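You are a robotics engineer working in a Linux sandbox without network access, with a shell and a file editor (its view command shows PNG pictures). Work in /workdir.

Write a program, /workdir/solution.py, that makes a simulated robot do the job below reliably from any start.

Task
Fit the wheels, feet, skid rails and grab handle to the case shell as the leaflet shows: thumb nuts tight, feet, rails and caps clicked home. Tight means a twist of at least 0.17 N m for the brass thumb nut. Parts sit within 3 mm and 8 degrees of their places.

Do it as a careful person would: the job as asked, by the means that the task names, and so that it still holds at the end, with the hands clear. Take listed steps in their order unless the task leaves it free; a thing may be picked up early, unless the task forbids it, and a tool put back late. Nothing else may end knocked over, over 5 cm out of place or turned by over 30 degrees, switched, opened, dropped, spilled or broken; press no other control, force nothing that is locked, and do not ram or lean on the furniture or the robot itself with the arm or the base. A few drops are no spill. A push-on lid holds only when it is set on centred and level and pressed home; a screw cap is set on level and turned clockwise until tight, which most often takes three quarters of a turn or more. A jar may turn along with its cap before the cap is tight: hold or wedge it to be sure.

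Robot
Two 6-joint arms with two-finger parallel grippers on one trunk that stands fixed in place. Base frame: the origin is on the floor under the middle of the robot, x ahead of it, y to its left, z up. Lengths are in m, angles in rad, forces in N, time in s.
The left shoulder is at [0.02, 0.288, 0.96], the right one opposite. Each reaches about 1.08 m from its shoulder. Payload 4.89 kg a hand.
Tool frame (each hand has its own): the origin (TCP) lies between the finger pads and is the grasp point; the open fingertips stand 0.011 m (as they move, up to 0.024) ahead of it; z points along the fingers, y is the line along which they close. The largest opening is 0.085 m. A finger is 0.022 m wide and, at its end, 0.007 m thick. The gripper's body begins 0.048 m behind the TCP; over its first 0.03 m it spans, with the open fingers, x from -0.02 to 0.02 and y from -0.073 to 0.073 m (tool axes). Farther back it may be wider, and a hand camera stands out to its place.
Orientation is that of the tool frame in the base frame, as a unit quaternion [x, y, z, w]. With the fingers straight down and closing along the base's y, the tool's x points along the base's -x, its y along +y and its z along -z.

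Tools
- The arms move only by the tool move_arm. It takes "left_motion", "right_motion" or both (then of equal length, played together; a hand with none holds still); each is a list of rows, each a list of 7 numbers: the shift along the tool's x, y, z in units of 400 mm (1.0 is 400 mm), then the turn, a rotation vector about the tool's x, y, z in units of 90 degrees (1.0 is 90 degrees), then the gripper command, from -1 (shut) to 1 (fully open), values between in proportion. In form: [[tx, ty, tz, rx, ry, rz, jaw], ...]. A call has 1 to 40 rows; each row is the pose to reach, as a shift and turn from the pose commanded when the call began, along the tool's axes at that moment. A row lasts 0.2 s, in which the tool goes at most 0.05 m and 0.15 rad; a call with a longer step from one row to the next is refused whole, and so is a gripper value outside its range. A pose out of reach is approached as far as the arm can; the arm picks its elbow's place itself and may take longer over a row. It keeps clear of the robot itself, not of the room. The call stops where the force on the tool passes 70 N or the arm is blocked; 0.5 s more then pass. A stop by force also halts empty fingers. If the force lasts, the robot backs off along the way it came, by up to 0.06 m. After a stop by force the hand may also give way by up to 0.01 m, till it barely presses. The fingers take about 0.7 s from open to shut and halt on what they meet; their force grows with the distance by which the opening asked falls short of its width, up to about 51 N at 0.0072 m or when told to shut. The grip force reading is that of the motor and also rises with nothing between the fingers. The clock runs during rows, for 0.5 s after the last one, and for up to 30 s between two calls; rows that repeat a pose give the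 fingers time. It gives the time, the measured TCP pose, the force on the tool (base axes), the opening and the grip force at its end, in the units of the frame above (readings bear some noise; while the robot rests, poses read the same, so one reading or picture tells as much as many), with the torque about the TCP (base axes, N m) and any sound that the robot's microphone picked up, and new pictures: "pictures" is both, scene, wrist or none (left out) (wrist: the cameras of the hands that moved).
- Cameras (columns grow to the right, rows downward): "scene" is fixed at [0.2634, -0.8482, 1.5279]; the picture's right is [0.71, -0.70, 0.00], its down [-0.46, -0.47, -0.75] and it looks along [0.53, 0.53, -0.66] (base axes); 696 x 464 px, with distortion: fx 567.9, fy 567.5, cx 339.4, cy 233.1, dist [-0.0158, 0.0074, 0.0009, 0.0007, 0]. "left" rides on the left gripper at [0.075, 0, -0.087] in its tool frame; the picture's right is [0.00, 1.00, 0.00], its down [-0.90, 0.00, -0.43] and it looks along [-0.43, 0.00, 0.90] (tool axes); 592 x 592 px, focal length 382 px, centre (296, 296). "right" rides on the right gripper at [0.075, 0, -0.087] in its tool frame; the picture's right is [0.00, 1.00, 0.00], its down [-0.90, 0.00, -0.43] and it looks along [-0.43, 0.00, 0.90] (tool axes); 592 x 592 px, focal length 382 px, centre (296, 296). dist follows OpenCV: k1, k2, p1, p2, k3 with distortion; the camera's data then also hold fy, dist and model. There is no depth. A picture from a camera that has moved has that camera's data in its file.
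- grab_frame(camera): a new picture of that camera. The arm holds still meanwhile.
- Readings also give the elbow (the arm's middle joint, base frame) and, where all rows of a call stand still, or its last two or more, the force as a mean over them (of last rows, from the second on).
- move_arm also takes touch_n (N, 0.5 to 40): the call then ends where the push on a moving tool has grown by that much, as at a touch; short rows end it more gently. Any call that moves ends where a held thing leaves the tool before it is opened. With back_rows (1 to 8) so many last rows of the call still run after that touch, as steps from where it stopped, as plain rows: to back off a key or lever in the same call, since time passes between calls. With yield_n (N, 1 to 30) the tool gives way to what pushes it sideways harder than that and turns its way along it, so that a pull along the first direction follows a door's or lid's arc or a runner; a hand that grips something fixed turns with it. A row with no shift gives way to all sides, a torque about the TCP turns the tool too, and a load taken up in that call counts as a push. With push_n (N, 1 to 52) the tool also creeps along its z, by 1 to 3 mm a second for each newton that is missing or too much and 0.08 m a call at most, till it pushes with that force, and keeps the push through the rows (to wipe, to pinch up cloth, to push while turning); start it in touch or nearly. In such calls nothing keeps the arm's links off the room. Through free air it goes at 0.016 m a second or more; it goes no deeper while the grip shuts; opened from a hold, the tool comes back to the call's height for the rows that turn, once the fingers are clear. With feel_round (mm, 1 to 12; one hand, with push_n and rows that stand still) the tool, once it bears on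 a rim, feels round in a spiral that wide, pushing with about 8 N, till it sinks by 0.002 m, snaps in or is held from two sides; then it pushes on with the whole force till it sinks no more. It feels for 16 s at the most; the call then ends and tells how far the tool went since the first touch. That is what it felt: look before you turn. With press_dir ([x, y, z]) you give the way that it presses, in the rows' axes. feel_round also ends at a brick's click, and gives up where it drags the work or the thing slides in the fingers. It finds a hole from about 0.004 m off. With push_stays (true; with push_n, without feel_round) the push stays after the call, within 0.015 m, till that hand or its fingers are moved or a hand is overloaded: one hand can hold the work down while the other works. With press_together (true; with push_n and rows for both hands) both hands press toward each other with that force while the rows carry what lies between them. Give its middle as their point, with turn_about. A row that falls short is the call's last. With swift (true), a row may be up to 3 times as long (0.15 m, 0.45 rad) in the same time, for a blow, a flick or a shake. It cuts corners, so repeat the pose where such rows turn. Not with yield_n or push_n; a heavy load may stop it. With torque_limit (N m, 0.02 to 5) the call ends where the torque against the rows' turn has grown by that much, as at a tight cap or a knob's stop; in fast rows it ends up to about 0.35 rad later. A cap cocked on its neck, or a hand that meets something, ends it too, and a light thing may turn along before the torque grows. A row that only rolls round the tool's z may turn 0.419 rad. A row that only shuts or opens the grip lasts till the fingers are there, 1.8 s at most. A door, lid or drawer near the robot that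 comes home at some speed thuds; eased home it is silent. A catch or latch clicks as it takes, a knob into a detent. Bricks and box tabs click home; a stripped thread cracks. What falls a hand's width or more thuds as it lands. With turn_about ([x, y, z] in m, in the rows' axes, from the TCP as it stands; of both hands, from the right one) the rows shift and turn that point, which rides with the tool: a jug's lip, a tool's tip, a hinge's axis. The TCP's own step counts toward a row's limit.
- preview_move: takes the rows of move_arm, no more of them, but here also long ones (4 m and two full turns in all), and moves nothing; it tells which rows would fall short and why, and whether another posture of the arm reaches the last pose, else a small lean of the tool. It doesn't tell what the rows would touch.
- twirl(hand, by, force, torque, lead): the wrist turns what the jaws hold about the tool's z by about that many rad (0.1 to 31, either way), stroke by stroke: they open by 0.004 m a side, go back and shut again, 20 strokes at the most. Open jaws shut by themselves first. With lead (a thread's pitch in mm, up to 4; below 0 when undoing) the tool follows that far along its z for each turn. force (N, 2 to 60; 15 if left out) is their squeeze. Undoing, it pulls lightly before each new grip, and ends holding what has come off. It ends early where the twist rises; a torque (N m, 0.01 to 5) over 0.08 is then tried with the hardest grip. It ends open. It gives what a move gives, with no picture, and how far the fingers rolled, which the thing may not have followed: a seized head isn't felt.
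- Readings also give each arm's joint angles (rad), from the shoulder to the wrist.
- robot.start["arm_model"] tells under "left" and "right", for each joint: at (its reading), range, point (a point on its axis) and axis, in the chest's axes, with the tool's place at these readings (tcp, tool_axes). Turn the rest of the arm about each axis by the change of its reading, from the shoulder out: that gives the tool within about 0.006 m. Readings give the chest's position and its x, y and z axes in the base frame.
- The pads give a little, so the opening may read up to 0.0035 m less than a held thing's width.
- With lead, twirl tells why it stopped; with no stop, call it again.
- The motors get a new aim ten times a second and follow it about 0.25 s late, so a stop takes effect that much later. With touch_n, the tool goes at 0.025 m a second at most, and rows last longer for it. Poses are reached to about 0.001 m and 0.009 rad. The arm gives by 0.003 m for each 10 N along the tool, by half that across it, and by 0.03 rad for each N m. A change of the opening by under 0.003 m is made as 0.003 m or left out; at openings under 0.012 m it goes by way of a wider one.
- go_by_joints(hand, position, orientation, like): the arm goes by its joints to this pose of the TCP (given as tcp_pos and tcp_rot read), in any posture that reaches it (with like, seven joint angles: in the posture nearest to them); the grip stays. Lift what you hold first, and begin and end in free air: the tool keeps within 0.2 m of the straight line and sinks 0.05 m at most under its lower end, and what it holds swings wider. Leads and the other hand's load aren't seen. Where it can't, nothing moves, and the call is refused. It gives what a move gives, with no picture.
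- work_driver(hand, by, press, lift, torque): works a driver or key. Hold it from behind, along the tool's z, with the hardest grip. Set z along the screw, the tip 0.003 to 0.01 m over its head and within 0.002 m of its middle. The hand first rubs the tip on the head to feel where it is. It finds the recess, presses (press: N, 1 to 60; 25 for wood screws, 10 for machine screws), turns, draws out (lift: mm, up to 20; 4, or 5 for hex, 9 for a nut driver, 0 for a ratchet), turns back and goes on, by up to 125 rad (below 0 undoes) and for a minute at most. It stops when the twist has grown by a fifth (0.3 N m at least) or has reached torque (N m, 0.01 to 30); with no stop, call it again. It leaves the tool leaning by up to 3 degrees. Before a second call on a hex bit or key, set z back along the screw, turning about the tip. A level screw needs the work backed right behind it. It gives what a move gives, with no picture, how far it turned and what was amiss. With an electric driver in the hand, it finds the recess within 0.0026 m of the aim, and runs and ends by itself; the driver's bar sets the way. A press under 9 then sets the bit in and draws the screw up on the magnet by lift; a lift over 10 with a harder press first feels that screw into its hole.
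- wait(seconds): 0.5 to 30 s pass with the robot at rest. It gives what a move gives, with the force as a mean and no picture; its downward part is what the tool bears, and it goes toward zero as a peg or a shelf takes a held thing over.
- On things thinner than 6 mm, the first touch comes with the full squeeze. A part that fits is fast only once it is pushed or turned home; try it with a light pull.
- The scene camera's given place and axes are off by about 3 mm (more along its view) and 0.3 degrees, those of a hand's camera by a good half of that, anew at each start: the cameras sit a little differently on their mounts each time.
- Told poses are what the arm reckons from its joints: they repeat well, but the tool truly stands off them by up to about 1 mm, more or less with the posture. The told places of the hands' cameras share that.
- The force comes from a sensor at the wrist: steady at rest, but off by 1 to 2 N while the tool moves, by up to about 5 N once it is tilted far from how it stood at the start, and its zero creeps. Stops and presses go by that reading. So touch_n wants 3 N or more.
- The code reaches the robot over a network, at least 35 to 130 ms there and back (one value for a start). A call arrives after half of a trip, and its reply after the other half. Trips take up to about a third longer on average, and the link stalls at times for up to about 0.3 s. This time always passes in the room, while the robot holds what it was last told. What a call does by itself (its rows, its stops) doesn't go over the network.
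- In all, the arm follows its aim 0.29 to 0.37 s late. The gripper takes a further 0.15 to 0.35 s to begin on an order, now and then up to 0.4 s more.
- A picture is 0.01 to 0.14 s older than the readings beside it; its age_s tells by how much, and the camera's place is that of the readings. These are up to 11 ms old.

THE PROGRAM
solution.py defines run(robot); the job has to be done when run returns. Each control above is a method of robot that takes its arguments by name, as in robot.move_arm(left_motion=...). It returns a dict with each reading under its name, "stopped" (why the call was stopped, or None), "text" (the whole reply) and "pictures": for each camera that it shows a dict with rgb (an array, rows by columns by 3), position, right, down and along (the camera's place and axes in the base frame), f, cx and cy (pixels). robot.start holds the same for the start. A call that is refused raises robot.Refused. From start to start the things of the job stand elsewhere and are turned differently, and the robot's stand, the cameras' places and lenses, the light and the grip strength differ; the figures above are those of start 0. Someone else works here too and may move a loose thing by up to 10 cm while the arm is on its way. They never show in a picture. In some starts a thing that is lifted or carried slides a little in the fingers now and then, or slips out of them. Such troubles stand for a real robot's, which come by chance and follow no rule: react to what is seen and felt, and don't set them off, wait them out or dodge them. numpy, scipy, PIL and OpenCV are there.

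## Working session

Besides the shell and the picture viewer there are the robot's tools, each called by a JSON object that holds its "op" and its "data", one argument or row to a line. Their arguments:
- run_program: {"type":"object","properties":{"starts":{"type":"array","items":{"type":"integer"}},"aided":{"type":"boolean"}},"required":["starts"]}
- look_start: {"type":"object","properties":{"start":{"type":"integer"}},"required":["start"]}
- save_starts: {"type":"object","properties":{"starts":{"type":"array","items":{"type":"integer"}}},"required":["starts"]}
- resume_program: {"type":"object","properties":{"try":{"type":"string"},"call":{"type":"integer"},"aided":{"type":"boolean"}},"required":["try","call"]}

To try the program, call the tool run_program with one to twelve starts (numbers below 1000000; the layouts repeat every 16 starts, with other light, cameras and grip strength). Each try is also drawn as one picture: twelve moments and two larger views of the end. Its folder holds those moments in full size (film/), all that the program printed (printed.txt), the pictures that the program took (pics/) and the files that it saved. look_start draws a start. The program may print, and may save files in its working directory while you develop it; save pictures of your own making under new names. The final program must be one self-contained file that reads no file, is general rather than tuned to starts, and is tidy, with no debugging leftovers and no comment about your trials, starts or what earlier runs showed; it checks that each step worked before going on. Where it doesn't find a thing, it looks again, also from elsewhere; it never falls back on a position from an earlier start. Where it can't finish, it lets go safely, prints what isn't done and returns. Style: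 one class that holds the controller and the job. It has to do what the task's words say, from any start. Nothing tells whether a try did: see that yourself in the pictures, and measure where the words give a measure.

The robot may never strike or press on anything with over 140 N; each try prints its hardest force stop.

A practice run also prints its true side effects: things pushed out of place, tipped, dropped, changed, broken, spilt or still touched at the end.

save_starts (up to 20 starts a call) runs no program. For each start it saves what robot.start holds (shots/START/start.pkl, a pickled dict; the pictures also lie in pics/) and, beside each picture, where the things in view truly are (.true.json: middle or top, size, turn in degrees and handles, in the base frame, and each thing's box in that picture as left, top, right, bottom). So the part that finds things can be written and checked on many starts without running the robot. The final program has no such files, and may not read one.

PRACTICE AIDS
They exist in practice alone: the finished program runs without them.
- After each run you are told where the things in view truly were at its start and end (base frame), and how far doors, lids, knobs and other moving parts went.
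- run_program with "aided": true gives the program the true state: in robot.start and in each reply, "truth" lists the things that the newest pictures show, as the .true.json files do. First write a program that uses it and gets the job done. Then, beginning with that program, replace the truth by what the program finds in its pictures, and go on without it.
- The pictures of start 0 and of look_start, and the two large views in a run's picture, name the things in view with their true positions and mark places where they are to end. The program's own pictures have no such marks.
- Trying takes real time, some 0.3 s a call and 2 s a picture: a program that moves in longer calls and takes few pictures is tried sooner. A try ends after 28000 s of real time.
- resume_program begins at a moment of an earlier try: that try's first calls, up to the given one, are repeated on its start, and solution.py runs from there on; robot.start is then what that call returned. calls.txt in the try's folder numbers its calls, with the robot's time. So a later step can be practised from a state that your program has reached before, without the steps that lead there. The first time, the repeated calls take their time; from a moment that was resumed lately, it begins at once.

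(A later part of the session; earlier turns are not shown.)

```bash
cd /workdir && cat src/e_plan.py && sed -n 1,260p src/f_job.py
```

```text
# ---------------------------------------------------------------- planning grasps

TAKE_GAP, RELEASE_GAP, LEAST_DROP, ELBOW_ROOM = 6 * MM, 3 * MM, 6 * MM, 45 * MM
THREAD_PITCH, TIGHT, FIRM_PUSH = 1 * MM, 0.26, 56
# Ways to press: the lean in degrees, the point of the fingertips' ends that bears in mm along x, and the price.
PRESSES = ((0, 0, 0), (0, 4, 0.5), (0, -4, 0.5), (10, 10, 2), (20, 10, 3))
SEARCH = np.vstack([(0, 0), ring(0.9, 0, sides=6)[[0, 3, 1, 4, 2, 5], :2], ring(1.7, 0, sides=8)[:, :2]])
MARGINS = ((1, np.inf), (2, 0.3), (4, 0.1))
WRIST_BALL = np.vstack([ring(60 * math.cos(a), -60 * math.sin(a), sides=8) for a in (0, 0.6, 1.2)]) * MM
SIGHTS = unit(np.array([(0.7, 0, -1), (0, 0.6, -1), (0, -0.6, -1)]))
CLEAR_SIGHT = unit(np.array([-0.17, 0, 1]))


def upright_tool(position, yaw=0.0, lean=0.0):
    """Fingers down; a lean swings them away from the camera."""
    return frame(position, turn(EZ * yaw) @ DOWN @ turn(-EY * lean))


def hand_points(opening, shut_to=None):
    """Points of the fingers and of the rest of the hand; the fingertips as far ahead as at the narrower opening."""
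    fingers, others = gripper_points(round(min(opening, FULL_OPENING) / MM))
    return fingers + EZ * (fingertip(shut_to or opening) - fingertip(opening)), others


def releasing_points(width):
    fingers, others = hand_points(width + 2 * RELEASE_GAP)
    return np.vstack([fingers, hand_points(width)[0]]), others


def effort(hand, poses, headroom=40 * MM, dip=1, skew=0.07):
    """How awkward each tool pose is for the arm: infinite where it is out of reach, its fingers close too far off
    the level or its camera's side dips too far."""
    cost = np.full(poses.shape[:-2], np.inf)
    level = (np.abs(poses[..., 2, 1]) < skew) & (poses[..., 2, 2] < -0.45) & (poses[..., 2, 0] > -dip)
    poses = poses[level]
    joints = arm_posture(hand, poses)[0]
    strain = (2 * np.arccos(np.minimum(-poses[:, 2, 2], 1)) ** 2 + 0.5 * np.maximum(-poses[:, 2, 0], 0)
              + 3 * np.abs(poses[:, 2, 1]) + np.maximum(0.6 - joints[:, 2], 0) + 0.01 * joints[:, 5] ** 2)
    cost[level] = np.where(reachable(hand, poses) & reachable(hand, shifted(poses, EZ * headroom)), strain, np.inf)
    return cost


def placed_points(hand, poses, points):
    """Points that ride with the tool, and points on the wrist, for each tool pose."""
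    wrist = arm_posture(hand, poses)[1][:, :, None] + WRIST_BALL
    return np.concatenate([points @ poses[:, :3, :3].transpose(0, 2, 1) + poses[:, None, :3, 3],
                           np.nan_to_num(wrist.reshape(len(poses), -1, 3))], axis=1)


def crowding(hand, poses, points, maps):
    """How near the hand comes to things at each tool pose: infinite where it would touch them."""
    fingers, others = points
    where = placed_points(hand, poses, np.vstack([fingers, others]))
    where[:, :len(fingers), 2] -= 1 * MM
    where[:, len(fingers):, 2] -= 4 * MM
    index, cost = cells(where), np.zeros(len(poses))
    for heights, (_, price) in zip(maps, MARGINS):
        cost += np.where((heights[index] > where[..., 2]).any(1), price, 0)
    return cost


def best_hold(hand, pinch, ends, bound=np.inf):
    """The cheapest way to hold a thing that suits every end of a move. An end gives the poses that the thing may have
    there, the hand's points, the maps and the limits. Gives the cost and each end's pose of thing and tool."""
    first = ends[0].poses[None] @ pinch.holds[:, None]
    suited = np.isfinite(effort(hand, first, **ends[0].limits)).any(1)
    tools = [end.poses[None] @ pinch.holds[suited, None] for end in ends]
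    efforts = [effort(hand, poses, **end.limits) for end, poses in zip(ends, tools)]
    least = pinch.costs[suited] + sum(costs.min(1) for costs in efforts)
    best = None
    for hold in np.argsort(least):
        if least[hold] >= bound:
            break
        total, picks = pinch.costs[suited][hold], []
        for end, options, costs in zip(ends, tools, efforts):
            usable = np.flatnonzero(total + costs[hold] < bound)
            if not len(usable):
                total = np.inf
                break
            costs = costs[hold, usable] + crowding(hand, options[hold, usable], end.points, end.maps)
            total += costs.min()
            picks.append((end.poses[usable[costs.argmin()]], options[hold, usable[costs.argmin()]]))
        if total < bound:
            bound, best = total, picks
    return (bound, best) if best else (np.inf, None)


def level_axes(tool):
    """Level axes with y along the line on which the fingers close."""
    across = unit(tool[:3, 1] * (1, 1, 0))
    return np.c_[np.cross(across, EZ), across, EZ]


def stretch(hand, points):
    """How far points lie from an arm's base, seen from above."""
    return np.linalg.norm(points[..., :2] - (ARM_BASE * MIRROR[hand])[:2], axis=-1)


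def nearest_hand(point):
    return min(HANDS, key=lambda hand: stretch(hand, point))


def middle_of(thing):
    return apply(thing.pose, thing.sort.body.middle)


def count_near(point, others):
    return sum(np.linalg.norm((point - other)[:2]) < 20 * MM for other in others)


def level_poses(places, yaws):
    poses = np.tile(np.eye(4), (*np.shape(yaws), 1, 1))
    poses[..., 0, 0] = poses[..., 1, 1] = np.cos(yaws)
    poses[..., 1, 0], poses[..., 0, 1] = np.sin(yaws), -np.sin(yaws)
    poses[..., :2, 3], poses[..., 2, 3] = places, TABLE
    return poses


def heading(pose):
    return math.atan2(pose[1, 0], pose[0, 0])


def shell_gaps(poses, points):
    """For each pose of the shell, how far the nearest of some points lies outside its outline."""
    local = np.abs((points[:, :2] - poses[..., None, :2, 3]) @ poses[..., :2, :2])
    return np.linalg.norm(np.maximum(local - np.array([150, 82]) * MM, 0), axis=-1).min(-1) - 20 * MM


def seat_effort(hand, shells, sort, seat):
    """For each pose of the shell, how awkward it is for a hand to seat a part."""
    across = math.pi / 2 * (sort is not HANDLE)
    leans = [0] if sort in (NUT, CAP) else [-30, -15, 0, 15, 30]
    tools = np.array([upright_tool(seat[:3, 3] + EZ * 40 * MM, across + yaw, lean * DEGREE)
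                      for yaw in (0, math.pi) for lean in leans])
    return effort(hand, shells[:, None] @ tools, 60 * MM).min(1)


def wrist_turn(hand, start, end):
    """How far the wrist rolls about the tool's z between two poses."""
    first, last = arm_posture(hand, np.array([start, end]))[0][:, 5]
    return (last - first) * MIRROR[hand][1]


def nut_stroke(hand, stud, shell_heading):
    """The longest clockwise stroke on a stud that begins and ends with the fingers aside from the wheel: the tool's
    first pose and the angle."""
    aside = upright_tool((*stud, TABLE + 90.5 * MM + fingertip(NUT.grips[0].width)), shell_heading + math.pi / 2)
    roll = arm_posture(hand, aside)[0][5] * MIRROR[hand][1]
    first = roll % math.pi - math.pi
    begin, end = max(first - 0.55, JOINT_LOW[5] + 0.02), min(first + math.pi + 0.55, JOINT_HIGH[5] - 0.02)
    return aside @ spin(begin - roll), end - begin


# ---------------------------------------------------------------- the controller and the job

PATIENCE = 20
ON_TABLE = np.array([1, 1, 0, 0, 0, 0.5])
PARKED = {'left': upright_tool((0.45, 0.55, 1.05)), 'right': upright_tool((0.45, -0.55, 1.05))}
LOOKOUTS = {'right': [(0.69, -0.08, -45, 0), (0.76, -0.08, 40, 10), (0.69, -0.33, 45, 0), (0.8, -0.33, -35, 12),
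                      (0.69, -0.6, -45, 0), (0.78, -0.6, 35, 10)],
            'left': [(0.69, 0.16, -45, 0), (0.78, 0.1, 40, 12), (0.69, 0.42, 45, 0), (0.79, 0.38, -35, 12)]}


class CaseFitter:
    class Setback(Exception):
        """A step didn't go as planned."""

    def __init__(self, robot):
        self.robot = robot
        self.tool, self.opening, self.jaw = {}, {}, dict.fromkeys(HANDS, 1.0)
        self.mount_error = dict.fromkeys(HANDS, np.eye(4))
        self.gain, self.calibrated, self.in_doubt = {}, False, True
        self.surveys = self.wall = self.shyness = 0
        self.shell = self.held = self.table = self.leaflet = self.berth = None
        self.loose, self.racks, self.fitted, self.clicks, self.used_spots, self.vain_looks = [], [], [], [], [], {}
        self.note(robot.start)

    # ------------------------------------------------------------ moving

    def note(self, reply):
        """Takes in a reply. Where a click was heard, it keeps the places of the fingertips on the shell."""
        self.reply = reply
        clicked = any(text.startswith('heard') and ('snap' in text or 'click' in text)
                      for text in reply['text'].splitlines())
        for hand in HANDS:
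            self.tool[hand] = frame(reply[hand + '_tcp_pos'], Rotation.from_quat(reply[hand + '_tcp_rot']).as_matrix())
            self.opening[hand] = reply[hand + '_opening']
            if clicked and self.shell:
                self.clicks.append(apply(inverse(self.shell.pose) @ self.tool[hand], EZ * fingertip(0)))
        return reply

    def play(self, hand, rows, **options):
        """Plays rows of one hand's motion. Gives the reason if it is stopped on the way."""
        reason = self.note(self.robot.move_arm(**{hand + '_motion': np.array(rows).tolist()}, **options))['stopped']
        if 'left the tool' in (reason or '') or self.held and not self.holds():
            raise self.Setback(f'a part slipped from the {hand} hand')
        return reason

    def follow(self, hand, poses, pictures='none', **options):
        """Moves the tool through poses. Gives the reason if it is stopped on the way."""
        poses = list(poses)
        while poses:
            back, previous, rows = inverse(self.tool[hand]), self.tool[hand], []
            while poses and len(rows) < 40 and np.linalg.norm(turn_vector((back @ previous)[:3, :3])) < 1.5:
                previous, *further = line(previous, poses[0])
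                if not further:
                    poses.pop(0)
                step = back @ previous
                rows.append([*step[:3, 3] / 0.4, *turn_vector(step[:3, :3]) / (math.pi / 2), self.jaw[hand]])
            reason = self.play(hand, rows, pictures='none' if poses else pictures, **options)
            if reason:
                return reason
        return None

    def move(self, hand, poses, **options):
        """Moves through free air."""
        reason = self.follow(hand, poses, **options)
        if reason:
            raise self.Setback(f'the {hand} hand was stopped: {reason}')

    def set_opening(self, hand, opening):
        """Sets the opening that the next rows ask for."""
        self.jaw[hand] = min(2 * opening / FULL_OPENING - 1, 1.0)

    def open_to(self, hand, opening):
        self.set_opening(hand, opening)
        self.follow(hand, [self.tool[hand]])

    def rise(self, hand, height):
        self.move(hand, [within_reach(hand, pose)
                         for pose in line(self.tool[hand], shifted(self.tool[hand], EZ * height), 12 * MM)])

    def route(self, hand, goal):
        """A way up, across and down to a tool pose, as low as the things on the table allow."""
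        heights = np.maximum(grown(self.heights(), 8), TABLE + 60 * MM) + 14 * MM
        heights[:, :self.wall] = 2
        asked = (self.jaw[hand] + 1) / 2 * FULL_OPENING
        points = np.vstack([*hand_points(self.opening[hand]), *hand_points(asked)])[::3]
        if self.held:
            points = np.vstack([points, apply(self.held.hold, self.held.sort.body.points[::5])])
        for height in max(self.tool[hand][2, 3], goal[2, 3]) + np.arange(15) * 0.02:
            up, down = ([within_reach(hand, pose) for pose in line(end, shifted(end, EZ * (height - end[2, 3])), 0.03)]
                        for end in (self.tool[hand], goal))
            first, last = arm_posture(hand, np.array([up[-1], down[-1]]))[0]
            count = 3 * math.ceil(max(np.linalg.norm(up[-1][:3, 3] - down[-1][:3, 3]) / 0.04,
                                      np.abs(last - first).max() / 0.11, 0.5))
            across = [tool_pose(hand, joints) for joints in np.linspace(first, last, count + 1)]
            where = placed_points(hand, np.array(across), points)
            if (where[..., 2] > heights[cells(where)]).all():
                return up + [up[-1]] + across[3::3] + down[::-1] + [goal]
        raise self.Setback(f'no free way for the {hand} hand')

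    def way_to(self, hand, goal):
        """Sends the other hand aside and gives this hand's route."""
        other = HANDS[hand == 'left']
        if np.linalg.norm(self.tool[other][:3, 3] - PARKED[other][:3, 3]) > 0.02:
            self.move(other, self.route(other, PARKED[other]))
        return self.route(hand, goal)

    def look(self, hand, poses=()):
        """Moves through the poses, comes to rest and gives the hand camera's view."""
        poses = list(poses) or [self.tool[hand]]
        self.move(hand, poses + poses[-1:] * 2, pictures='wrist')
        picture = self.reply['pictures'][hand]
        view = Record(hand=hand, pose=camera_pose(picture) @ self.mount_error[hand], f=picture['f'],
                      centre=np.array([picture['cx'], picture['cy']]) - 0.5, rgb=picture['rgb'],
                      image=GAMMA[picture['rgb']], tool=self.tool[hand],
                      gripper=gripper_body(max(round(self.opening[hand] / MM), 0)))
        if self.gain:
            self.label(view)
        return view

    def look_at(self, hand, point, near, distance, sight=-EZ):
        """Looks at a point as nearly along a line of sight as the arm can, in a posture like that of a tool pose, and
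        from farther off only if it has to."""
        angles = lattice((-180, -45), (165, 45), 15) * DEGREE
        attitudes = np.array([upright_tool((0, 0, 0), yaw, lean) for yaw, lean in angles])
        slants = np.arccos(np.minimum(sight @ attitudes[:, :3, :3] @ CLEAR_SIGHT, 1))
        maps = self.room(self.heights() + 10 * MM)
        for further in np.arange(5) * 0.07:
            options = shifted(attitudes, point - attitudes[:, :3, :3] @ ((distance + further) * CLEAR_SIGHT + CAMERA))
            change = np.abs(arm_posture(hand, options)[0] - arm_posture(hand, near)[0]).sum(1)
            costs = np.where(reachable(hand, options), 2 * slants + 0.3 * change, np.inf)
            costs += crowding(hand, options, hand_points(FULL_OPENING), maps)
            if np.isfinite(costs.min()):
                return self.look(hand, self.way_to(hand, options[costs.argmin()]))
        raise self.Setback('no place to look from')

    # ------------------------------------------------------------ what is where

    def things(self):
        """Every known thing that isn't held, the fitted ones at their seats."""
        assembly = [self.shell, *self.fitted] if self.shell else []
        for part in assembly[1:]:
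            part.pose = self.shell.pose @ part.seat
        return [thing for thing in [*assembly, *self.racks, *self.loose] if thing is not self.held]

    def heights(self, without=()):
        """The map of how high things stand."""
        if self.shell is None:
            return np.full(MAP_SHAPE, TABLE + 0.15, np.float32)
        heights = TABLE + self.leaflet
        for thing in self.things():
            if not any(thing is other for other in without):
                stamp(heights, thing.sort.body, thing.pose)
        return heights

    def room(self, heights):
        """The map of heights with the wall beside the table, widened by each margin."""
        heights = np.where(np.arange(MAP_SHAPE[1]) < self.wall + 10, np.float32(2), heights)
        return [grown(heights, reach) for reach, _ in MARGINS]

    def screens(self, thing):
        """The bodies that may hide a thing."""
        screens = [(other.sort.body, other.pose, 0.4 * MM) for other in self.things() if other is not thing]
        if self.held and self.held is not thing:
            screens.append((self.held.sort.body, self.tool[self.held.hand] @ self.held.hold, MM))
        return screens

    def label(self, view):
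        view.labels = colour_labels(view.rgb, self.gain[view.hand])
        view.labels[grown(silhouette(view, view.gripper, view.tool), 4) > 0] = UNSEEN

    def balance(self, views):
        """Takes each camera's colour cast from the table."""
        for hand in HANDS:
            colours = np.vstack([from_above(view, view.rgb[:340], TABLE)[150:330:3, 150:720:3].reshape(-1, 3)
                                 for view in views if view.hand == hand]).astype(float)
            plain = colours[(colours.min(1) > 60) & (colours.min(1) > 0.6 * colours.max(1))]
            self.gain[hand] = (TABLE_COLOUR / np.median(plain, axis=0)).astype(np.float32)
        for view in views:
            self.label(view)

    def map_room(self, views):
        """Finds the table's top, the heights of the leaflet on it, and how far the arm may swing past its right end."""
        every = range(BLUE, WOOD + 1)
        self.table = largest_patch(grown((colour_share(views, (BLUE, TEAL), every, TABLE) > 0.6).astype(np.uint8), -2))
        paper = largest_patch((colour_share(views, (WHITE, GREY), every, TABLE) > 0.6) & (grown(self.table, -6) > 0))
        self.wall = max(int(self.table.any(0).argmax() - 0.12 / CELL), 1)
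        behind = np.maximum.accumulate(paper, axis=0)
        self.leaflet = grown(np.minimum(np.cumsum(behind, axis=0) * 2.5 * CELL, 0.3).astype(np.float32), 2)

    def measure(self, views, thing, *searches, enough=1, **options):
        """Fits a thing in the views that show most of it, with one search after the other, each a doubt and a spread
        in pixels. Gives its pose and how well it matches."""
        body, screens = thing.sort.body, self.screens(thing)
        shown = [len(visible_edges(view, body, thing.pose, screens)) for view in views]
        views = [views[k] for k in np.argsort(shown)[::-1][:3] if shown[k] >= max(8, 0.3 * max(shown))]
        best, best_match = thing.pose, 0
        for doubt, spread in searches if views else ():
            pose, edges = fit_pose(views, body, thing.pose, doubt, screens, spread=spread, **options)
            match = (edges + colour_match(views, thing.sort, pose, screens)) / 2
            if match > best_match + 0.025:
                best, best_match = pose, match
                self.last_fit = (views, body, pose, screens, edges, 2 * match - edges)  # DEV
            if match > enough:
                break
        return best, best_match

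    def guesses(self, views, sort, resting, area, rise=0):
        """Things of one sort that the views may show resting in one way, each fitted and rated."""
        for guess in likely_poses(views, sort, resting, area):
            middle = apply(guess, sort.body.middle)
            same_both_ways = sort is not SHELL and abs(resting[2, 2]) > 0.999
            for angle in range(0, 180, 45) if sort is WHEEL else (0,) if same_both_ways else (0, 180):
                thing = Record(sort=sort, pose=turned(guess, EZ * angle * DEGREE, middle))
                spread = 3 + (70 + 30 * rise) * sort.body.radius
                thing.pose, thing.match = self.measure(views, thing, ((10, 10, rise, 0, 0, 5), spread),
                                                       ((10, 10, rise, 0, 0, 10), spread + 10), enough=0.75)
                yield thing

    def find(self, views, sorts, area):
        """The missing things of some sorts that the views show within an area, resting as they came."""
        candidates = []
        for sort in sorted(sorts, key=lambda sort: -sort.body.radius):
            own_views = self.unexplained(views, sort) if self.shell else views
            for thing in list(self.guesses(own_views, sort, sort.comes, area)):
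                candidates.append(thing)
                if thing.match > 0.7:
                    area = area & ~grown(footprint(sort.body, thing.pose), 2)
        found, taken = [], np.zeros(MAP_SHAPE, np.uint8)
        for thing in sorted(candidates, key=lambda candidate: -candidate.match):
            own = footprint(thing.sort.body, thing.pose)
            wanted = self.missing(thing.sort) > sum(other.sort is thing.sort for other in found)
            if thing.match > 0.5 and wanted and taken[own > 0].mean() < 0.25:
                found.append(thing)
                taken |= own
        self.candidates = candidates  # DEV
        return found

    def missing(self, sort):
        return sort.count - sum(part.sort is sort for part in self.loose + self.fitted)

    def still_there(self, views, thing):
        pose, thing.match = self.measure(views, thing, (3 * ON_TABLE, 6))
        if thing.match > 0.58:
            thing.pose = pose
        return thing.match > 0.58

    def find_shell(self, views):
        """Finds the shell; later on, wherever it may have been moved to with what is fitted to it."""
        if self.shell is None:
            shells = self.find(views, [SHELL], self.table)
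            if not shells:
                raise self.Setback('the shell is not to be seen')
            self.shell, = shells
            return
        shell, last, fits = self.shell, self.shell.pose, []
        for start in [last, *likely_poses(views, SHELL, SHELL.comes, self.table)]:
            shell.pose = start @ HALF_TURN[int(start[:3, 0] @ last[:3, 0] < 0)]
            for search in (10 * ON_TABLE, 16), (2 * ON_TABLE, 5):
```

```bash
cd /workdir && sed -n 260,440p src/f_job.py
```

```text
            for search in (10 * ON_TABLE, 16), (2 * ON_TABLE, 5):
                shell.pose, match = self.measure(views, shell, search)
            fits.append((shell.pose, match))
        self.dev('shell fits', [(round(m, 2), ((p - last)[:2, 3] * 1000).round(1)) for p, m in fits])  # DEV
        shell.pose, shell.match = max(fits, key=lambda fit: fit[1])
        if shell.match < 0.6:
            shell.pose = last
            raise self.Setback('the shell is not to be seen')

    def unexplained(self, views, sort, margin=25):
        """The views without the known things that share a part's colours, and without the room beyond a margin of so
        many cells round the table."""
        area, rest_of_views = grown(self.table & (self.leaflet == 0), margin), []
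        for view in views:
            shown = in_picture(view, area) | silhouette(view, SHELL.body, self.shell.pose)
            labels = np.where(shown | (view.labels == BLUE), view.labels, UNSEEN).astype(np.uint8)
            for thing in self.things():
                if {*sort.colours} & {*thing.sort.colours}:
                    explained = np.isin(labels, [*thing.sort.colours, *{*sort.colours} & {*thing.sort.trim}])
                    labels[(grown(silhouette(view, thing.sort.body, thing.pose), 2) > 0) & explained] = UNSEEN
            rest_of_views.append(Record(**{**vars(view), 'labels': labels}))
        return rest_of_views

    def strays(self, views, sort):
        """The middles of patches in a part's colour that no known thing explains, the largest first."""
        views = self.unexplained(views, sort, -2)
        ground = np.minimum(self.heights([*self.loose, *self.fitted]), TABLE + SHELL_TOP * MM)
        patches = []
        for height in TABLE + np.array([8, 22, 48, 66, 88]) * MM:
            share = colour_share(views, sort.colours, (BLUE, WOOD, TEAL), height)
            zone = self.table & (self.leaflet == 0) & (height > ground) & (height < ground + 55 * MM)
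            _, _, sizes, middles = cv2.connectedComponentsWithStats(grown((share > 0.55) & zone, -1))
            patches += [(size[-1], np.r_[middle[::-1] * CELL + MAP_CORNER, height])
                        for size, middle in zip(sizes[1:], middles[1:])]
        points = []
        self.patches = []  # DEV
        for _, point in sorted(patches, key=lambda patch: -patch[0]):
            if all(np.linalg.norm((point - other)[:2]) > max(sort.body.radius, 25 * MM) for other in points):
                points.append(point)
                self.patches.append((_, point))  # DEV
        return points

    def identify(self, sort, point, expected=()):
        """Looks at a place from several sides. Gives the part of this sort that lies there in any way, or None."""
        hand = nearest_hand(point)
        self.set_opening(hand, FULL_OPENING)
        views = [self.look_at(hand, point, self.tool[hand], 0.17 + 1.3 * sort.body.radius, sight) for sight in SIGHTS]
        return self.recognise(self.unexplained(views, sort), sort, point, expected)

    def refined(self, views, sort, pose):
        """Things fitted from a rough pose: in any attitude and, if that is nearly a way of resting, in that way."""
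        free = Record(sort=sort, pose=pose, bonus=-0.05)
        free.pose, free.match = self.measure(views, free, ((2, 2, 2, 3, 3, 3), 5), ((5, 5, 5, 10, 10, 10), 12),
                                             ((8, 8, 10, 20, 20, 20), 25))
        ups = [symmetry[:3, :3] @ resting[2, :3] for resting in sort.rests for symmetry in sort.spins]
        up = free.pose[:3, :3] @ max(ups, key=lambda way: way @ free.pose[2, :3])
        if up[2] < math.cos(10 * DEGREE):
            return [free]
        level = Record(sort=sort, pose=turned(free.pose, swing(up, EZ), middle_of(free)), bonus=0)
        above = apply(level.pose, sort.body.vertices)[:, 2].min() - TABLE
        on_table = -6 * MM < above < 2.5 * MM
        level.pose[2, 3] -= above * on_table
        level.pose, level.match = self.measure(views, level, ((2, 2, 0 if on_table else 2, 0, 0, 1), 4))
        return [free, level]

    @staticmethod
    def rated(views, thing, bounds):
        """Rates a guess by its match, less for edges that it leaves unexplained and for lying above or within the
        ground, which is given by its upper and lower bounds."""
        sort = thing.sort
        points = apply(thing.pose, np.vstack([sort.body.points, sort.body.vertices]))
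        afloat, sunk = ((points[:, 2] - heights[cells(points)]).min() / MM for heights in bounds)
        thing.rating = (thing.match + thing.bonus - 0.03 * np.clip(max(afloat, -sunk) - 1.2, 0, 4)
                        + 0.02 * same_way_up(sort, sort.comes, thing.pose)
                        - 0.3 * (stray_edges(views, sort.body, thing.pose) if thing.match > 0.4 else 1))
        return thing

    def recognise(self, views, sort, point, expected=()):
        """The part of a sort that the views show near a point: in one of the expected poses, at rest in another way or
        leaning on something. None if there is none."""
        area = np.zeros(MAP_SHAPE, np.uint8)
        area[cells(point)] = 1
        area = grown(area, round((25 * MM + sort.body.radius / 2) / CELL))
        ground = self.heights()
        levels = np.unique(np.round(np.percentile(ground[area > 0] - TABLE, (15, 50, 85), method='lower'), 2))
        at_rest = [thing for resting in sort.rests for level in levels
                   for thing in self.guesses(views, sort, shifted(resting, EZ * level), area, 4)]
        poses = [thing.pose for thing in sorted(at_rest, key=lambda thing: -thing.match)[:6]]
        poses += [*expected, *tumbled_poses(views, sort, point)]
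        bounds, guesses = (grown(ground, 1), grown(ground, -2)), []
        for angle in (90, 45, 0):
            guesses += [self.rated(views, thing, bounds) for pose in poses for thing in self.refined(views, sort, pose)]
            first = max(guesses, key=lambda thing: thing.rating).pose
            poses = [turned(first, axis * degrees * DEGREE, apply(first, sort.body.middle))
                     for axis in first[:3, :2].T for degrees in range(0, 360, angle or 360)]
        self.last_guesses = guesses  # DEV
        best, *rivals = sorted(guesses, key=lambda thing: -thing.rating)
        for rival in rivals:
            if rival.rating > best.rating - 0.1 and not same_way_up(sort, rival.pose, best.pose):
                screens = self.screens(rival)
                holds, gains = (thing.rating + 0.25 * telling_edges(views, sort.body, thing.pose, other.pose, screens)
                                for thing, other in ((best, rival), (rival, best)))
                self.dev('  duel', best.pose[2, :3].round(1), (holds - best.rating) * 4, rival.pose[2, :3].round(1), (gains - rival.rating) * 4)  # DEV
                best = rival if gains > holds else best
        self.dev('identify', sort.name, point, f'=> {best.match:.2f}/{best.rating:.2f}', best.pose[2, :3].round(2), '|', *[f'{t.match:.2f}/{t.rating:.2f}{t.pose[2, :3].round(1)}' for t in sorted(guesses, key=lambda t: -t.rating) if not same_way_up(sort, t.pose, best.pose)][:2])  # DEV
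        self.last_fit = (views, sort.body, best.pose, self.screens(best), best.match, best.rating); self.dev_fit('identified', best, best.pose, 0)  # DEV
        return best if best.match > 0.63 else None

    def search(self, views):
        """Finds missing parts wherever and however they lie. Places that were looked at in vain come last."""
        for sort in sorted(STEPS, key=lambda sort: -sort.body.radius):
            vain = self.vain_looks.setdefault(sort.name, [])
            before, allowed = len(vain), self.missing(sort) + 2
            while self.missing(sort) and len(vain) < before + allowed:
                points = [point for point in self.strays(views, sort)
                          if stretch(nearest_hand(point), point) < 1.15 and not count_near(point, vain[before:])]
                if not points:
                    break
                point = min(points, key=lambda point: count_near(point, vain))
                part = self.identify(sort, point)
                known = [middle_of(other) for other in self.things() if other.sort is sort]
                if part and all(np.linalg.norm(middle_of(part) - middle) > 12 * MM for middle in known):
                    self.loose.append(part)
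                else:
                    vain.append(point)

    def calibrate(self, views):
        """Finds how each camera sits on its mount, so that all views agree on where the things are."""
        things = [self.shell, *self.loose]
        told = [view.pose for view in views]
        doubt = np.r_[np.tile(np.repeat([2 * MM, 0.2 * DEGREE], 3), 2),
                      np.tile(np.repeat([0.25 * MM, 0.04 * DEGREE], 3), len(views)), np.ones(3 * len(things))]
        errors, first_thing = np.zeros(len(doubt)), 12 + 6 * len(views)
        for spread in (5, 4, 3, 2, 1.5, 1.5):
            normal, pull = np.diag(doubt ** -2.0), -errors / doubt ** 2
            for v, view in enumerate(views):
                camera = twist_map(view.pose[:3, :3], view.pose[:3, 3])
                for t, thing in enumerate(things):
                    index = visible_edges(view, thing.sort.body, thing.pose, self.screens(thing))
                    rows, offsets, _ = edge_equations(view, thing.sort.body, thing.pose, index, spread)
                    own = twist_map(np.eye(3), thing.pose[:3, 3])[:, [0, 1, 5]]
                    rows = rows @ np.c_[-camera, -camera, own] * (1 if thing is self.shell else 0.5)
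                    where = np.r_[6 * HANDS.index(view.hand) + np.arange(6), 12 + 6 * v + np.arange(6),
                                  first_thing + 3 * t + np.arange(3)]
                    normal[np.ix_(where, where)] += rows.T @ rows
                    pull[where] += rows.T @ offsets * (1 if thing is self.shell else 0.5)
            normal[first_thing + 2::3, first_thing + 2::3] += np.eye(len(things)) * 400
            step = np.linalg.solve(normal, pull)
            errors[:first_thing] += step[:first_thing]
            for thing, (x, y, yaw) in zip(things, step[first_thing:].reshape(-1, 3)):
                thing.pose = shifted(turned(thing.pose, EZ * yaw, thing.pose[:3, 3]), (x, y, 0))
            mounts = [frame(error[:3], turn(error[3:])) for error in errors[:first_thing].reshape(-1, 6)]
            self.mount_error = dict(zip(HANDS, mounts))
            for view, pose, own_error in zip(views, told, mounts[2:]):
                view.pose = pose @ self.mount_error[view.hand] @ own_error
        self.calibrated = True
        self.dev('mount', errors[:12] * 1000, 'per view', errors[12:first_thing].reshape(-1, 6).std(0) * 1000)  # DEV

    def survey(self):
        """Looks over the whole table, from slightly other places each time, and takes stock."""
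        views, aside = [], 30 * MM * math.sin(2.4 * self.surveys)
        for hand, lookouts in LOOKOUTS.items():
            self.set_opening(hand, FULL_OPENING)
            for x, y, yaw, lean in lookouts:
                tool = upright_tool((x, y + aside, 1.05), yaw * DEGREE + 10 * aside, lean * DEGREE)
                views.append(self.look(hand, self.way_to(hand, tool)))
        self.surveys += 1
        if not self.gain:
            self.balance(views)
        self.map_room(views)
        self.racks = find_racks(views, self.table & (self.leaflet == 0))
        self.find_shell(views)
        if not self.calibrated:
            self.loose = self.find(views, STEPS, grown(self.table & (self.leaflet == 0), -8))
            self.calibrate(views)
        self.loose = [part for part in self.loose if self.still_there(views, part)]
        self.dev('missing', [(sort.name, self.missing(sort)) for sort in STEPS if self.missing(sort)])  # DEV
        self.search(views)
        self.dev_things()  # DEV
```

```bash
cd /workdir && sed -n 1,330p src/g_job.py
```

```text
    # ------------------------------------------------------------ taking and setting down

    def plan(self, part, start, targets, seating=False, grips=None):
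        """The cheapest hand and hold for moving a part from a pose to one of some others; its cost is infinite if
        there is none. It keeps farther off the part's neighbours each time that the fingers have met something."""
        sort, best, spins = part.sort, Record(cost=np.inf), np.array(part.sort.spins)
        at_target = self.room(self.heights([part, *self.fitted] if part is self.shell else [part]))
        own = self.heights() if part is self.shell else np.zeros(MAP_SHAPE, np.float32)
        stamp(own, sort.body, start)
        at_start = [np.maximum(grown(heights, self.shyness), own) for heights in at_target]
        drop = EZ * (sort.drop * MM if seating else 0 if part is self.shell else LEAST_DROP)
        targets = np.vstack([shifted(target, drop) @ spins for target in targets])
        for pinch in sort.grips[:1 if seating else None] if grips is None else grips:
            ends = [Record(poses=start @ spins, points=hand_points(pinch.width + 2 * TAKE_GAP, pinch.width),
                           maps=at_start, limits={'skew': 0.5}),
                    Record(poses=targets, points=releasing_points(pinch.width),
                           maps=at_target, limits={'dip': 0.4} if seating else {})]
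            for hand in HANDS:
                cost, picks = best_hold(hand, pinch, ends, best.cost)
                if picks:
                    best = Record(cost=cost, part=part, hand=hand, pinch=pinch, start=picks[0][0],
                                  take=picks[0][1], target=shifted(picks[1][0], -drop))
        return best

    def plan_seating(self, part, start):
        return self.plan(part, start, [self.shell.pose @ seat for seat in self.free_seats(part.sort)], True)

    def free_seats(self, sort):
        return [seat for seat in sort.seats if not any(
            part.sort is sort and np.linalg.norm((part.seat - seat)[:3, 3]) < 10 * MM for part in self.fitted)]

    def places(self, part, resting, hands, keep_out=0):
        """Spot by spot, the best first, the poses in which a part could rest free on the table in one way."""
        free = self.table & (self.heights([part]) < TABLE + MM) & (keep_out == 0)
        space = cv2.distanceTransform(free, cv2.DIST_L2, 5) * CELL
        spots = np.argwhere(space[::8, ::8] > 30 * MM) * 8 * CELL + MAP_CORNER
        costs = (10 * sum(np.maximum(stretch(hand, spots) - 0.78, 0) for hand in hands)
                 + 15 * np.maximum(80 * MM + part.sort.body.radius / 2 - space[cells(spots)], 0)
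                 + np.linalg.norm(spots - part.pose[:2, 3], axis=1)
                 + sum(0.15 * (np.linalg.norm(spots - spot, axis=1) < 50 * MM) for spot in self.used_spots))
        for _ in range(min(8, len(spots))):
            spot = spots[costs.argmin()]
            costs[np.linalg.norm(spots - spot, axis=1) < 60 * MM] += 100
            poses = [pose for pose in yawed(part.sort, resting, spot)
                     if space[cells(apply(pose, part.sort.body.vertices))].min() > 14 * MM]
            if poses:
                yield poses

    def take(self, plan):
        """Looks at a part from close by and again just before the fingers reach it, grips it and measures how it sits
        in the fingers."""
        part, hand, width, body = plan.part, plan.hand, plan.pinch.width, plan.part.sort.body
        part.pose, views = plan.start, []
        self.set_opening(hand, width + 2 * TAKE_GAP)
        for sight in (-EZ, *SIGHTS[1:]):
            views.append(self.look_at(hand, middle_of(part), plan.take, 0.17 + 0.8 * body.radius, sight))
            pose, match = self.measure(views, part, (3 * ON_TABLE, 8), (10 * ON_TABLE, 25))
            self.dev_fit('seen', part, pose, match)  # DEV
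            if match > 0.55:
                break
        else:
            self.forget(part)
            raise self.Setback(f'the {part.sort.name} is not where it was')
        self.check_neighbours(views[0], part)
        grasp = pose @ inverse(part.pose) @ plan.take
        part.pose = pose
        view = self.look(hand, self.way_to(hand, shifted(grasp, EZ * 30 * MM)))
        pose, match = self.measure([view], part, (ON_TABLE, 6))
        self.dev_fit('near', part, pose, match)  # DEV
        if part is not self.shell and match < 0.4:
            raise self.Setback(f'the {part.sort.name} has moved')
        self.follow(hand, line(self.tool[hand], grasp, 4 * MM), touch_n=6)
        self.dev('down to grasp', self.reply['stopped'], (self.tool[hand] - grasp)[2, 3] * 1000)  # DEV
        if self.reply['stopped'] and (self.tool[hand] - grasp)[2, 3] > 1.5 * MM:
            self.shyness += 1
            raise self.Setback(f'the fingers met something beside the {part.sort.name}')
        self.set_opening(hand, 0)
        view = self.look(hand)
        pose, match = self.measure([view], part, ((0.7, 2, 0.4, 0.5, 0.5, 2), 8), ((4, 4, 1, 1, 1, 4), 25),
                                   axes=level_axes(grasp))
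        self.dev_fit('gripped', part, pose, match)  # DEV
        if not plan.pinch.least < self.opening[hand] < width + 4 * MM:
            raise self.Setback(f'the fingers missed the {part.sort.name}')
        if part is self.shell or match < 0.5:
            pose = part.pose
        part.pose, part.hand, part.width, part.least_opening = pose, hand, width, plan.pinch.least
        part.hold, self.held, self.shyness = inverse(view.tool) @ pose, part, 0
        self.forget(part)

    def forget(self, part):
        self.loose = [other for other in self.loose if other is not part]

    def check_neighbours(self, view, part):
        """Calls for a new survey, once for each, where other loose parts are no longer in their places."""
        for other in self.loose:
            unchecked = other is not part and not hasattr(other, 'doubted')
            if unchecked and shows_bare_table(view, other.sort.body, other.pose):
                other.doubted = True
                raise self.Setback(f'a {other.sort.name} has moved')

    def holds(self):
        return self.held is not None and self.opening[self.held.hand] > self.held.least_opening

    def check_hold(self, view):
        """Measures anew how the held part sits in the fingers."""
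        part = self.held
        part.pose = view.tool @ part.hold
        pose, _ = self.measure([view], part, ((0.4, 0.4, 0.3, 0.4, 0.6, 0.4), 4), ((1, 0.5, 4, 0.5, 2, 0.5), 12),
                               ((3, 0.5, 6, 0.5, 5, 0.5), 30), axes=level_axes(view.tool),
                               centre=apply(view.tool, EZ * 15 * MM))
        self.dev_fit('in hand', part, pose, _)  # DEV
        part.hold = inverse(view.tool) @ pose

    def track_shell(self, view, focus):
        """Measures the shell anew, most exactly at a point given in its frame. Tells whether the view shows enough
        of it."""
        shell = self.shell
        if len(visible_edges(view, SHELL.body, shell.pose, self.screens(shell))) < 70:
            return False
        pose, match = self.measure([view], shell, (2 * ON_TABLE, 6), (10 * ON_TABLE, 30))
        self.dev_fit('shell', shell, pose, match)  # DEV
        if match > 0.68:
            pose = fit_pose([view], SHELL.body, pose, (1, 1, 1, 0.1, 0.1, 0.3), self.screens(shell), spread=2.5)[0]
            level = spin(heading(pose))
            shell.pose = shifted(level, (*(apply(pose, focus) - apply(level, focus))[:2], TABLE))
        return match > 0.68

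    def check_shell(self, view, focus=(0, 0, 0)):
        """Measures the shell in a view or, if that shows too little of it, in a look from above."""
        if not self.track_shell(view, focus):
            middle = apply(self.shell.pose, np.array(focus) * 0.7)
            if not self.track_shell(self.look_at(view.hand, middle, view.tool, 0.33), focus):
                raise self.Setback('the shell is not where it was')
            self.move(view.hand, self.way_to(view.hand, view.tool))

    def over(self, seat, height, offset=(0, 0)):
        """The tool pose that holds the part some mm over its seat."""
        return shifted(self.shell.pose @ seat, np.array([*offset, height]) * MM) @ inverse(self.held.hold)

    def feel_down(self, goal, force=6):
        hand = self.held.hand
        return self.follow(hand, line(self.tool[hand], goal, 3 * MM), touch_n=force)

    def insert(self, seat):
        """Lets the held part down onto its seat, trying round about where it stays on top of a peg. A nut can't sink,
        so it is let down until it stands on the middle of its stud."""
        hand, sort = self.held.hand, self.held.sort
        mouth = seat[:3, 3] + EZ * sort.entry * MM
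        view = self.look(hand, self.way_to(hand, within_reach(hand, self.over(seat, sort.entry + 40))))
        self.check_hold(view)
        self.check_shell(view, mouth)
        for offset in SEARCH * (sort is not NUT):
            self.feel_down(self.over(seat, sort.entry + 9, offset))
            view = self.look(hand)
            self.check_hold(view)
            if sort is NUT and self.held.hold[2, 2] > -math.cos(3 * DEGREE):
                raise self.Setback('the thumb nut has tilted in the fingers')
            self.track_shell(view, mouth)
            for height in (4.5, 2):
                self.feel_down(self.over(seat, sort.entry + height, offset))
            self.dev('off', self.misfit(seat) * 1000)  # DEV
            self.feel_down(self.over(seat, sort.drop or -2, offset))
            self.dev('down', sort.name, self.reply['stopped'], self.misfit(seat) * 1000)  # DEV
            *aside, height = self.misfit(seat) / MM
            if height < sort.slack and (sort is not NUT or math.hypot(*aside) < 0.6):
                return
        raise self.Setback(f'the {sort.name} does not go on')

    def misfit(self, seat):
        """Where the held part is, seen from its seat."""
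        return (self.tool[self.held.hand] @ self.held.hold)[:3, 3] - (self.shell.pose @ seat)[:3, 3]

    def let_go(self, part):
        """Opens the fingers a little and lifts them clear."""
        self.held = None
        self.open_to(part.hand, part.width + 2 * RELEASE_GAP)
        self.rise(part.hand, 60 * MM)

    def set_down(self, pose):
        """Sets the held part down on the table, or lets it go just above it if the fingers would touch first."""
        part = self.held
        above = within_reach(part.hand, shifted(pose, EZ * 30 * MM) @ inverse(part.hold))
        self.check_hold(self.look(part.hand, self.way_to(part.hand, above)))
        tool = pose @ inverse(part.hold)
        lift = max(TABLE + MM - apply(tool, np.vstack(hand_points(part.width)))[:, 2].min(), -1.5 * MM)
        self.feel_down(shifted(tool, EZ * (lift + 6 * MM)))
        self.feel_down(shifted(tool, EZ * lift), 3)
        self.dev('set down', part.sort.name, pose[:3, 3], pose[2, :3], lift * 1000, ((self.tool[part.hand] @ part.hold)[2, 3] - pose[2, 3]) * 1000)  # DEV
        self.let_go(part)
        self.used_spots.append(pose[:2, 3])
        found = self.identify(part.sort, apply(pose, part.sort.body.middle), [pose])
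        if not found:
            raise self.Setback(f'the {part.sort.name} is not where it was set down')
        self.loose.append(found)

    def put_away(self):
        """Sets the held part down wherever there is room."""
        part, lift = self.held, EZ * (LEAST_DROP + 3 * MM)
        pinch = Record(holds=inverse(part.hold)[None], costs=np.zeros(1))
        end = Record(points=releasing_points(part.width), maps=self.room(self.heights()), limits={'skew': 0.15})
        for resting in part.sort.stages + part.sort.rests[1:]:
            for poses in self.places(part, resting, [part.hand]):
                end.poses = shifted(np.vstack([pose @ np.array(part.sort.spins) for pose in poses]), lift)
                picks = best_hold(part.hand, pinch, [end])[1]
                if picks:
                    return self.set_down(shifted(picks[0][0], -lift))
        raise self.Setback(f'no room for the {part.sort.name}')

    def shift(self, plans):
        """Carries out the first of some plans that can be carried out. Tells whether there was one."""
        plan = next((plan for plan in plans if np.isfinite(plan.cost)), None)
        if plan:
            self.dev('shift', plan.part.sort.name, plan.hand, plan.cost, 'from', plan.start[2, :3], 'to', plan.target[2, :3], 'tilt', math.degrees(math.acos(min(-plan.take[2, 2], 1))))  # DEV
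            self.take(plan)
            self.set_down(plan.target)
        return plan is not None

    def leads_on(self, part, pose):
        """Whether a part that was set down in this pose could be seated next, or righted by a further stage."""
        sort = part.sort
        if same_way_up(sort, sort.comes, pose):
            return np.isfinite(self.plan_seating(part, pose).cost)
        if not same_way_up(sort, nearest_rest(sort, pose), pose):
            return True
        return any(np.isfinite(self.plan(part, pose, yawed(sort, stage, pose[:2, 3])).cost)
                   for stage in stages_to(sort, pose)[:-1])

    def staging_plans(self, part):
        """Plans that set a part down where a hand can take it on toward its seat, as far righted as can be."""
        seat = self.shell.pose @ self.free_seats(part.sort)[0]
        for stage in stages_to(part.sort, part.pose):
            upright = same_way_up(part.sort, stage, part.sort.comes)
            hands = {nearest_hand(pose[:3, 3]) for pose in (part.pose, seat if upright else part.pose)}
            for poses in self.places(part, stage, hands):
                if np.isfinite(self.plan(part, part.pose, poses).cost):
                    poses = [pose for pose in poses if self.leads_on(part, pose)]
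                    if poses:
                        yield self.plan(part, part.pose, poses)

    def moving_plans(self, part, keep_out=0):
        """Plans that move a part to a roomy place: with the same side up, or else gripped anyhow as it lies."""
        sort, hands = part.sort, [nearest_hand(part.pose[:3, 3])]
        for poses in self.places(part, nearest_rest(sort, part.pose), hands, keep_out):
            yield self.plan(part, part.pose, poses)
        places = list(self.places(part, rest(sort.body, part.pose[2, :3]), hands, keep_out))[:3]
        for pinch, poses in product(rough_grips(sort.body, part.pose), places):
            yield self.plan(part, part.pose, poses, grips=[pinch])

    def on_shell(self, part):
        return footprint(SHELL.body, self.shell.pose)[cells(middle_of(part))] > 0

    def beside_shell(self, part):
        return not self.on_shell(part) and shell_gaps(self.shell.pose, outline(part.sort.body, part.pose)) < ELBOW_ROOM

    def astray(self, part):
        """Whether a part leans on something or lies on the shell."""
        return self.on_shell(part) or not same_way_up(part.sort, nearest_rest(part.sort, part.pose), part.pose)

    def clearing_plans(self, part):
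        """Plans that take a part off what it lies on, move its neighbours away, but not from under it, or just move
        it elsewhere."""
        if self.astray(part):
            yield from self.moving_plans(part)
        own = footprint(part.sort.body, part.pose)
        distances, top = cv2.distanceTransform(1 - own, cv2.DIST_L2, 5) * CELL, part.pose[2, 3]
        gaps = [distances[footprint(other.sort.body, other.pose) > 0].min() for other in self.loose]
        for gap, other in sorted(zip(gaps, self.loose), key=lambda pair: pair[0]):
            if other is not part and gap < 70 * MM and not (gap == 0 and self.astray(part) and other.pose[2, 3] < top):
                yield from self.moving_plans(other, distances < 90 * MM)
        if not self.astray(part):
            yield from self.moving_plans(part)

    # ------------------------------------------------------------ bringing the shell within reach

    def berths(self, cramped):
        """The places for the shell from which the arms can do the rest of the job and which leave room beside some
        cramped parts, the best first, each with the parts that lie in the way there."""
        start = self.shell.pose
        steps = np.vstack([np.zeros(3), lattice((-22, -26, -18), (4, 22, 18), 2) * (0.01, 0.01, 5 * DEGREE)])
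        goals = level_poses(start[:2, 3] + steps[:, :2], heading(start) + steps[:, 2])
        costs = 3 * np.linalg.norm(steps[:, :2], axis=1) + 0.6 * np.abs(steps[:, 2]) + 0.8 * steps.any(1)
        corners = goals[:, None, :3, 3] + rectangle(-163, 163, -95, 95, 0) * MM @ goals[:, :3, :3].transpose(0, 2, 1)
        costs[(self.table[cells(corners)] == 0).any(1) & steps.any(1)] = np.inf
        for part in cramped:
            costs[shell_gaps(goals, outline(part.sort.body, part.pose)) < ELBOW_ROOM + 10 * MM] = np.inf
        for sort in (NUT, *STEPS[:3], *STEPS[5:]):
            parts = [part.pose[:3, 3] for part in self.loose if part.sort is sort]
            for seat in self.free_seats(sort):
                live = np.isfinite(costs)
                costs[live] += np.min([seat_effort(hand, goals[live], sort, seat)
                                       + 3 * (sum(stretch(hand, part) > 1 for part in parts) / max(len(parts), 1))
                                       for hand in HANDS], axis=0)
        live = np.isfinite(costs)
        steps, goals, costs = steps[live], goals[live], costs[live]
        shares = np.linspace(1 / 8, 1, 8)[:, None]
        ways = level_poses(start[:2, 3] + shares[..., None] * steps[:, :2], heading(start) + shares * steps[:, 2])
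        leaflet_foot = (self.leaflet > 0) & (self.leaflet < 0.03)
        obstacles = [np.argwhere(leaflet_foot[::4, ::4]) * 4 * CELL + MAP_CORNER]
        obstacles += [outline(thing.sort.body, thing.pose) for thing in self.racks + self.loose]
        fixed, hits = 1 + len(self.racks), np.zeros((len(obstacles), len(goals)), bool)
        for index, points in enumerate(obstacles):
            if len(points):
                margins = (8 * MM + (0 if cramped and index < fixed else 14 * MM) * shares) * steps.any(1)
                hits[index] = (shell_gaps(ways, points) < np.minimum(margins, shell_gaps(start, points) - MM)).any(0)
        costs += np.where(hits[:fixed].any(0), np.inf, 2 * hits[fixed:].sum(0))
        return [Record(pose=goals[k], cost=costs[k], moves=steps[k].any(),
                       blockers=[part for part, hit in zip(self.loose, hits[fixed:, k]) if hit])
                for k in np.argsort(costs)[:40] if np.isfinite(costs[k])]

    def slide_shell(self, plan):
        """Slides the shell by a fitted housing."""
        shell = self.shell
        self.take(plan)
        way = [pose @ inverse(shell.hold) for pose in line(shell.pose, plan.target, 6 * MM, 0.025)]
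        self.follow(plan.hand, way, touch_n=15)
        self.dev('slid', self.reply['stopped'])  # DEV
        shell.pose = self.tool[plan.hand] @ shell.hold
        shell.pose = level_poses(shell.pose[:2, 3], heading(shell.pose))
        self.let_go(shell)
        self.check_shell(self.look_at(plan.hand, middle_of(shell), self.tool[plan.hand], 0.33))

    def bring_shell(self, cramped=()):
        """Takes one step toward having the shell within reach and clear of some cramped parts: clears a part out of
        its way or slides it. Tells whether there was such a step."""
        grips = [pinch for pinch in SHELL.grips
                 if any(np.linalg.norm(pinch.point - part.seat[:3, 3]) < 30 * MM for part in self.fitted)]
        for berth in self.berths(cramped):
            self.dev('berth', berth.pose[:2, 3], math.degrees(heading(berth.pose)), berth.cost, [part.sort.name for part in berth.blockers])  # DEV
            if not berth.moves:
```

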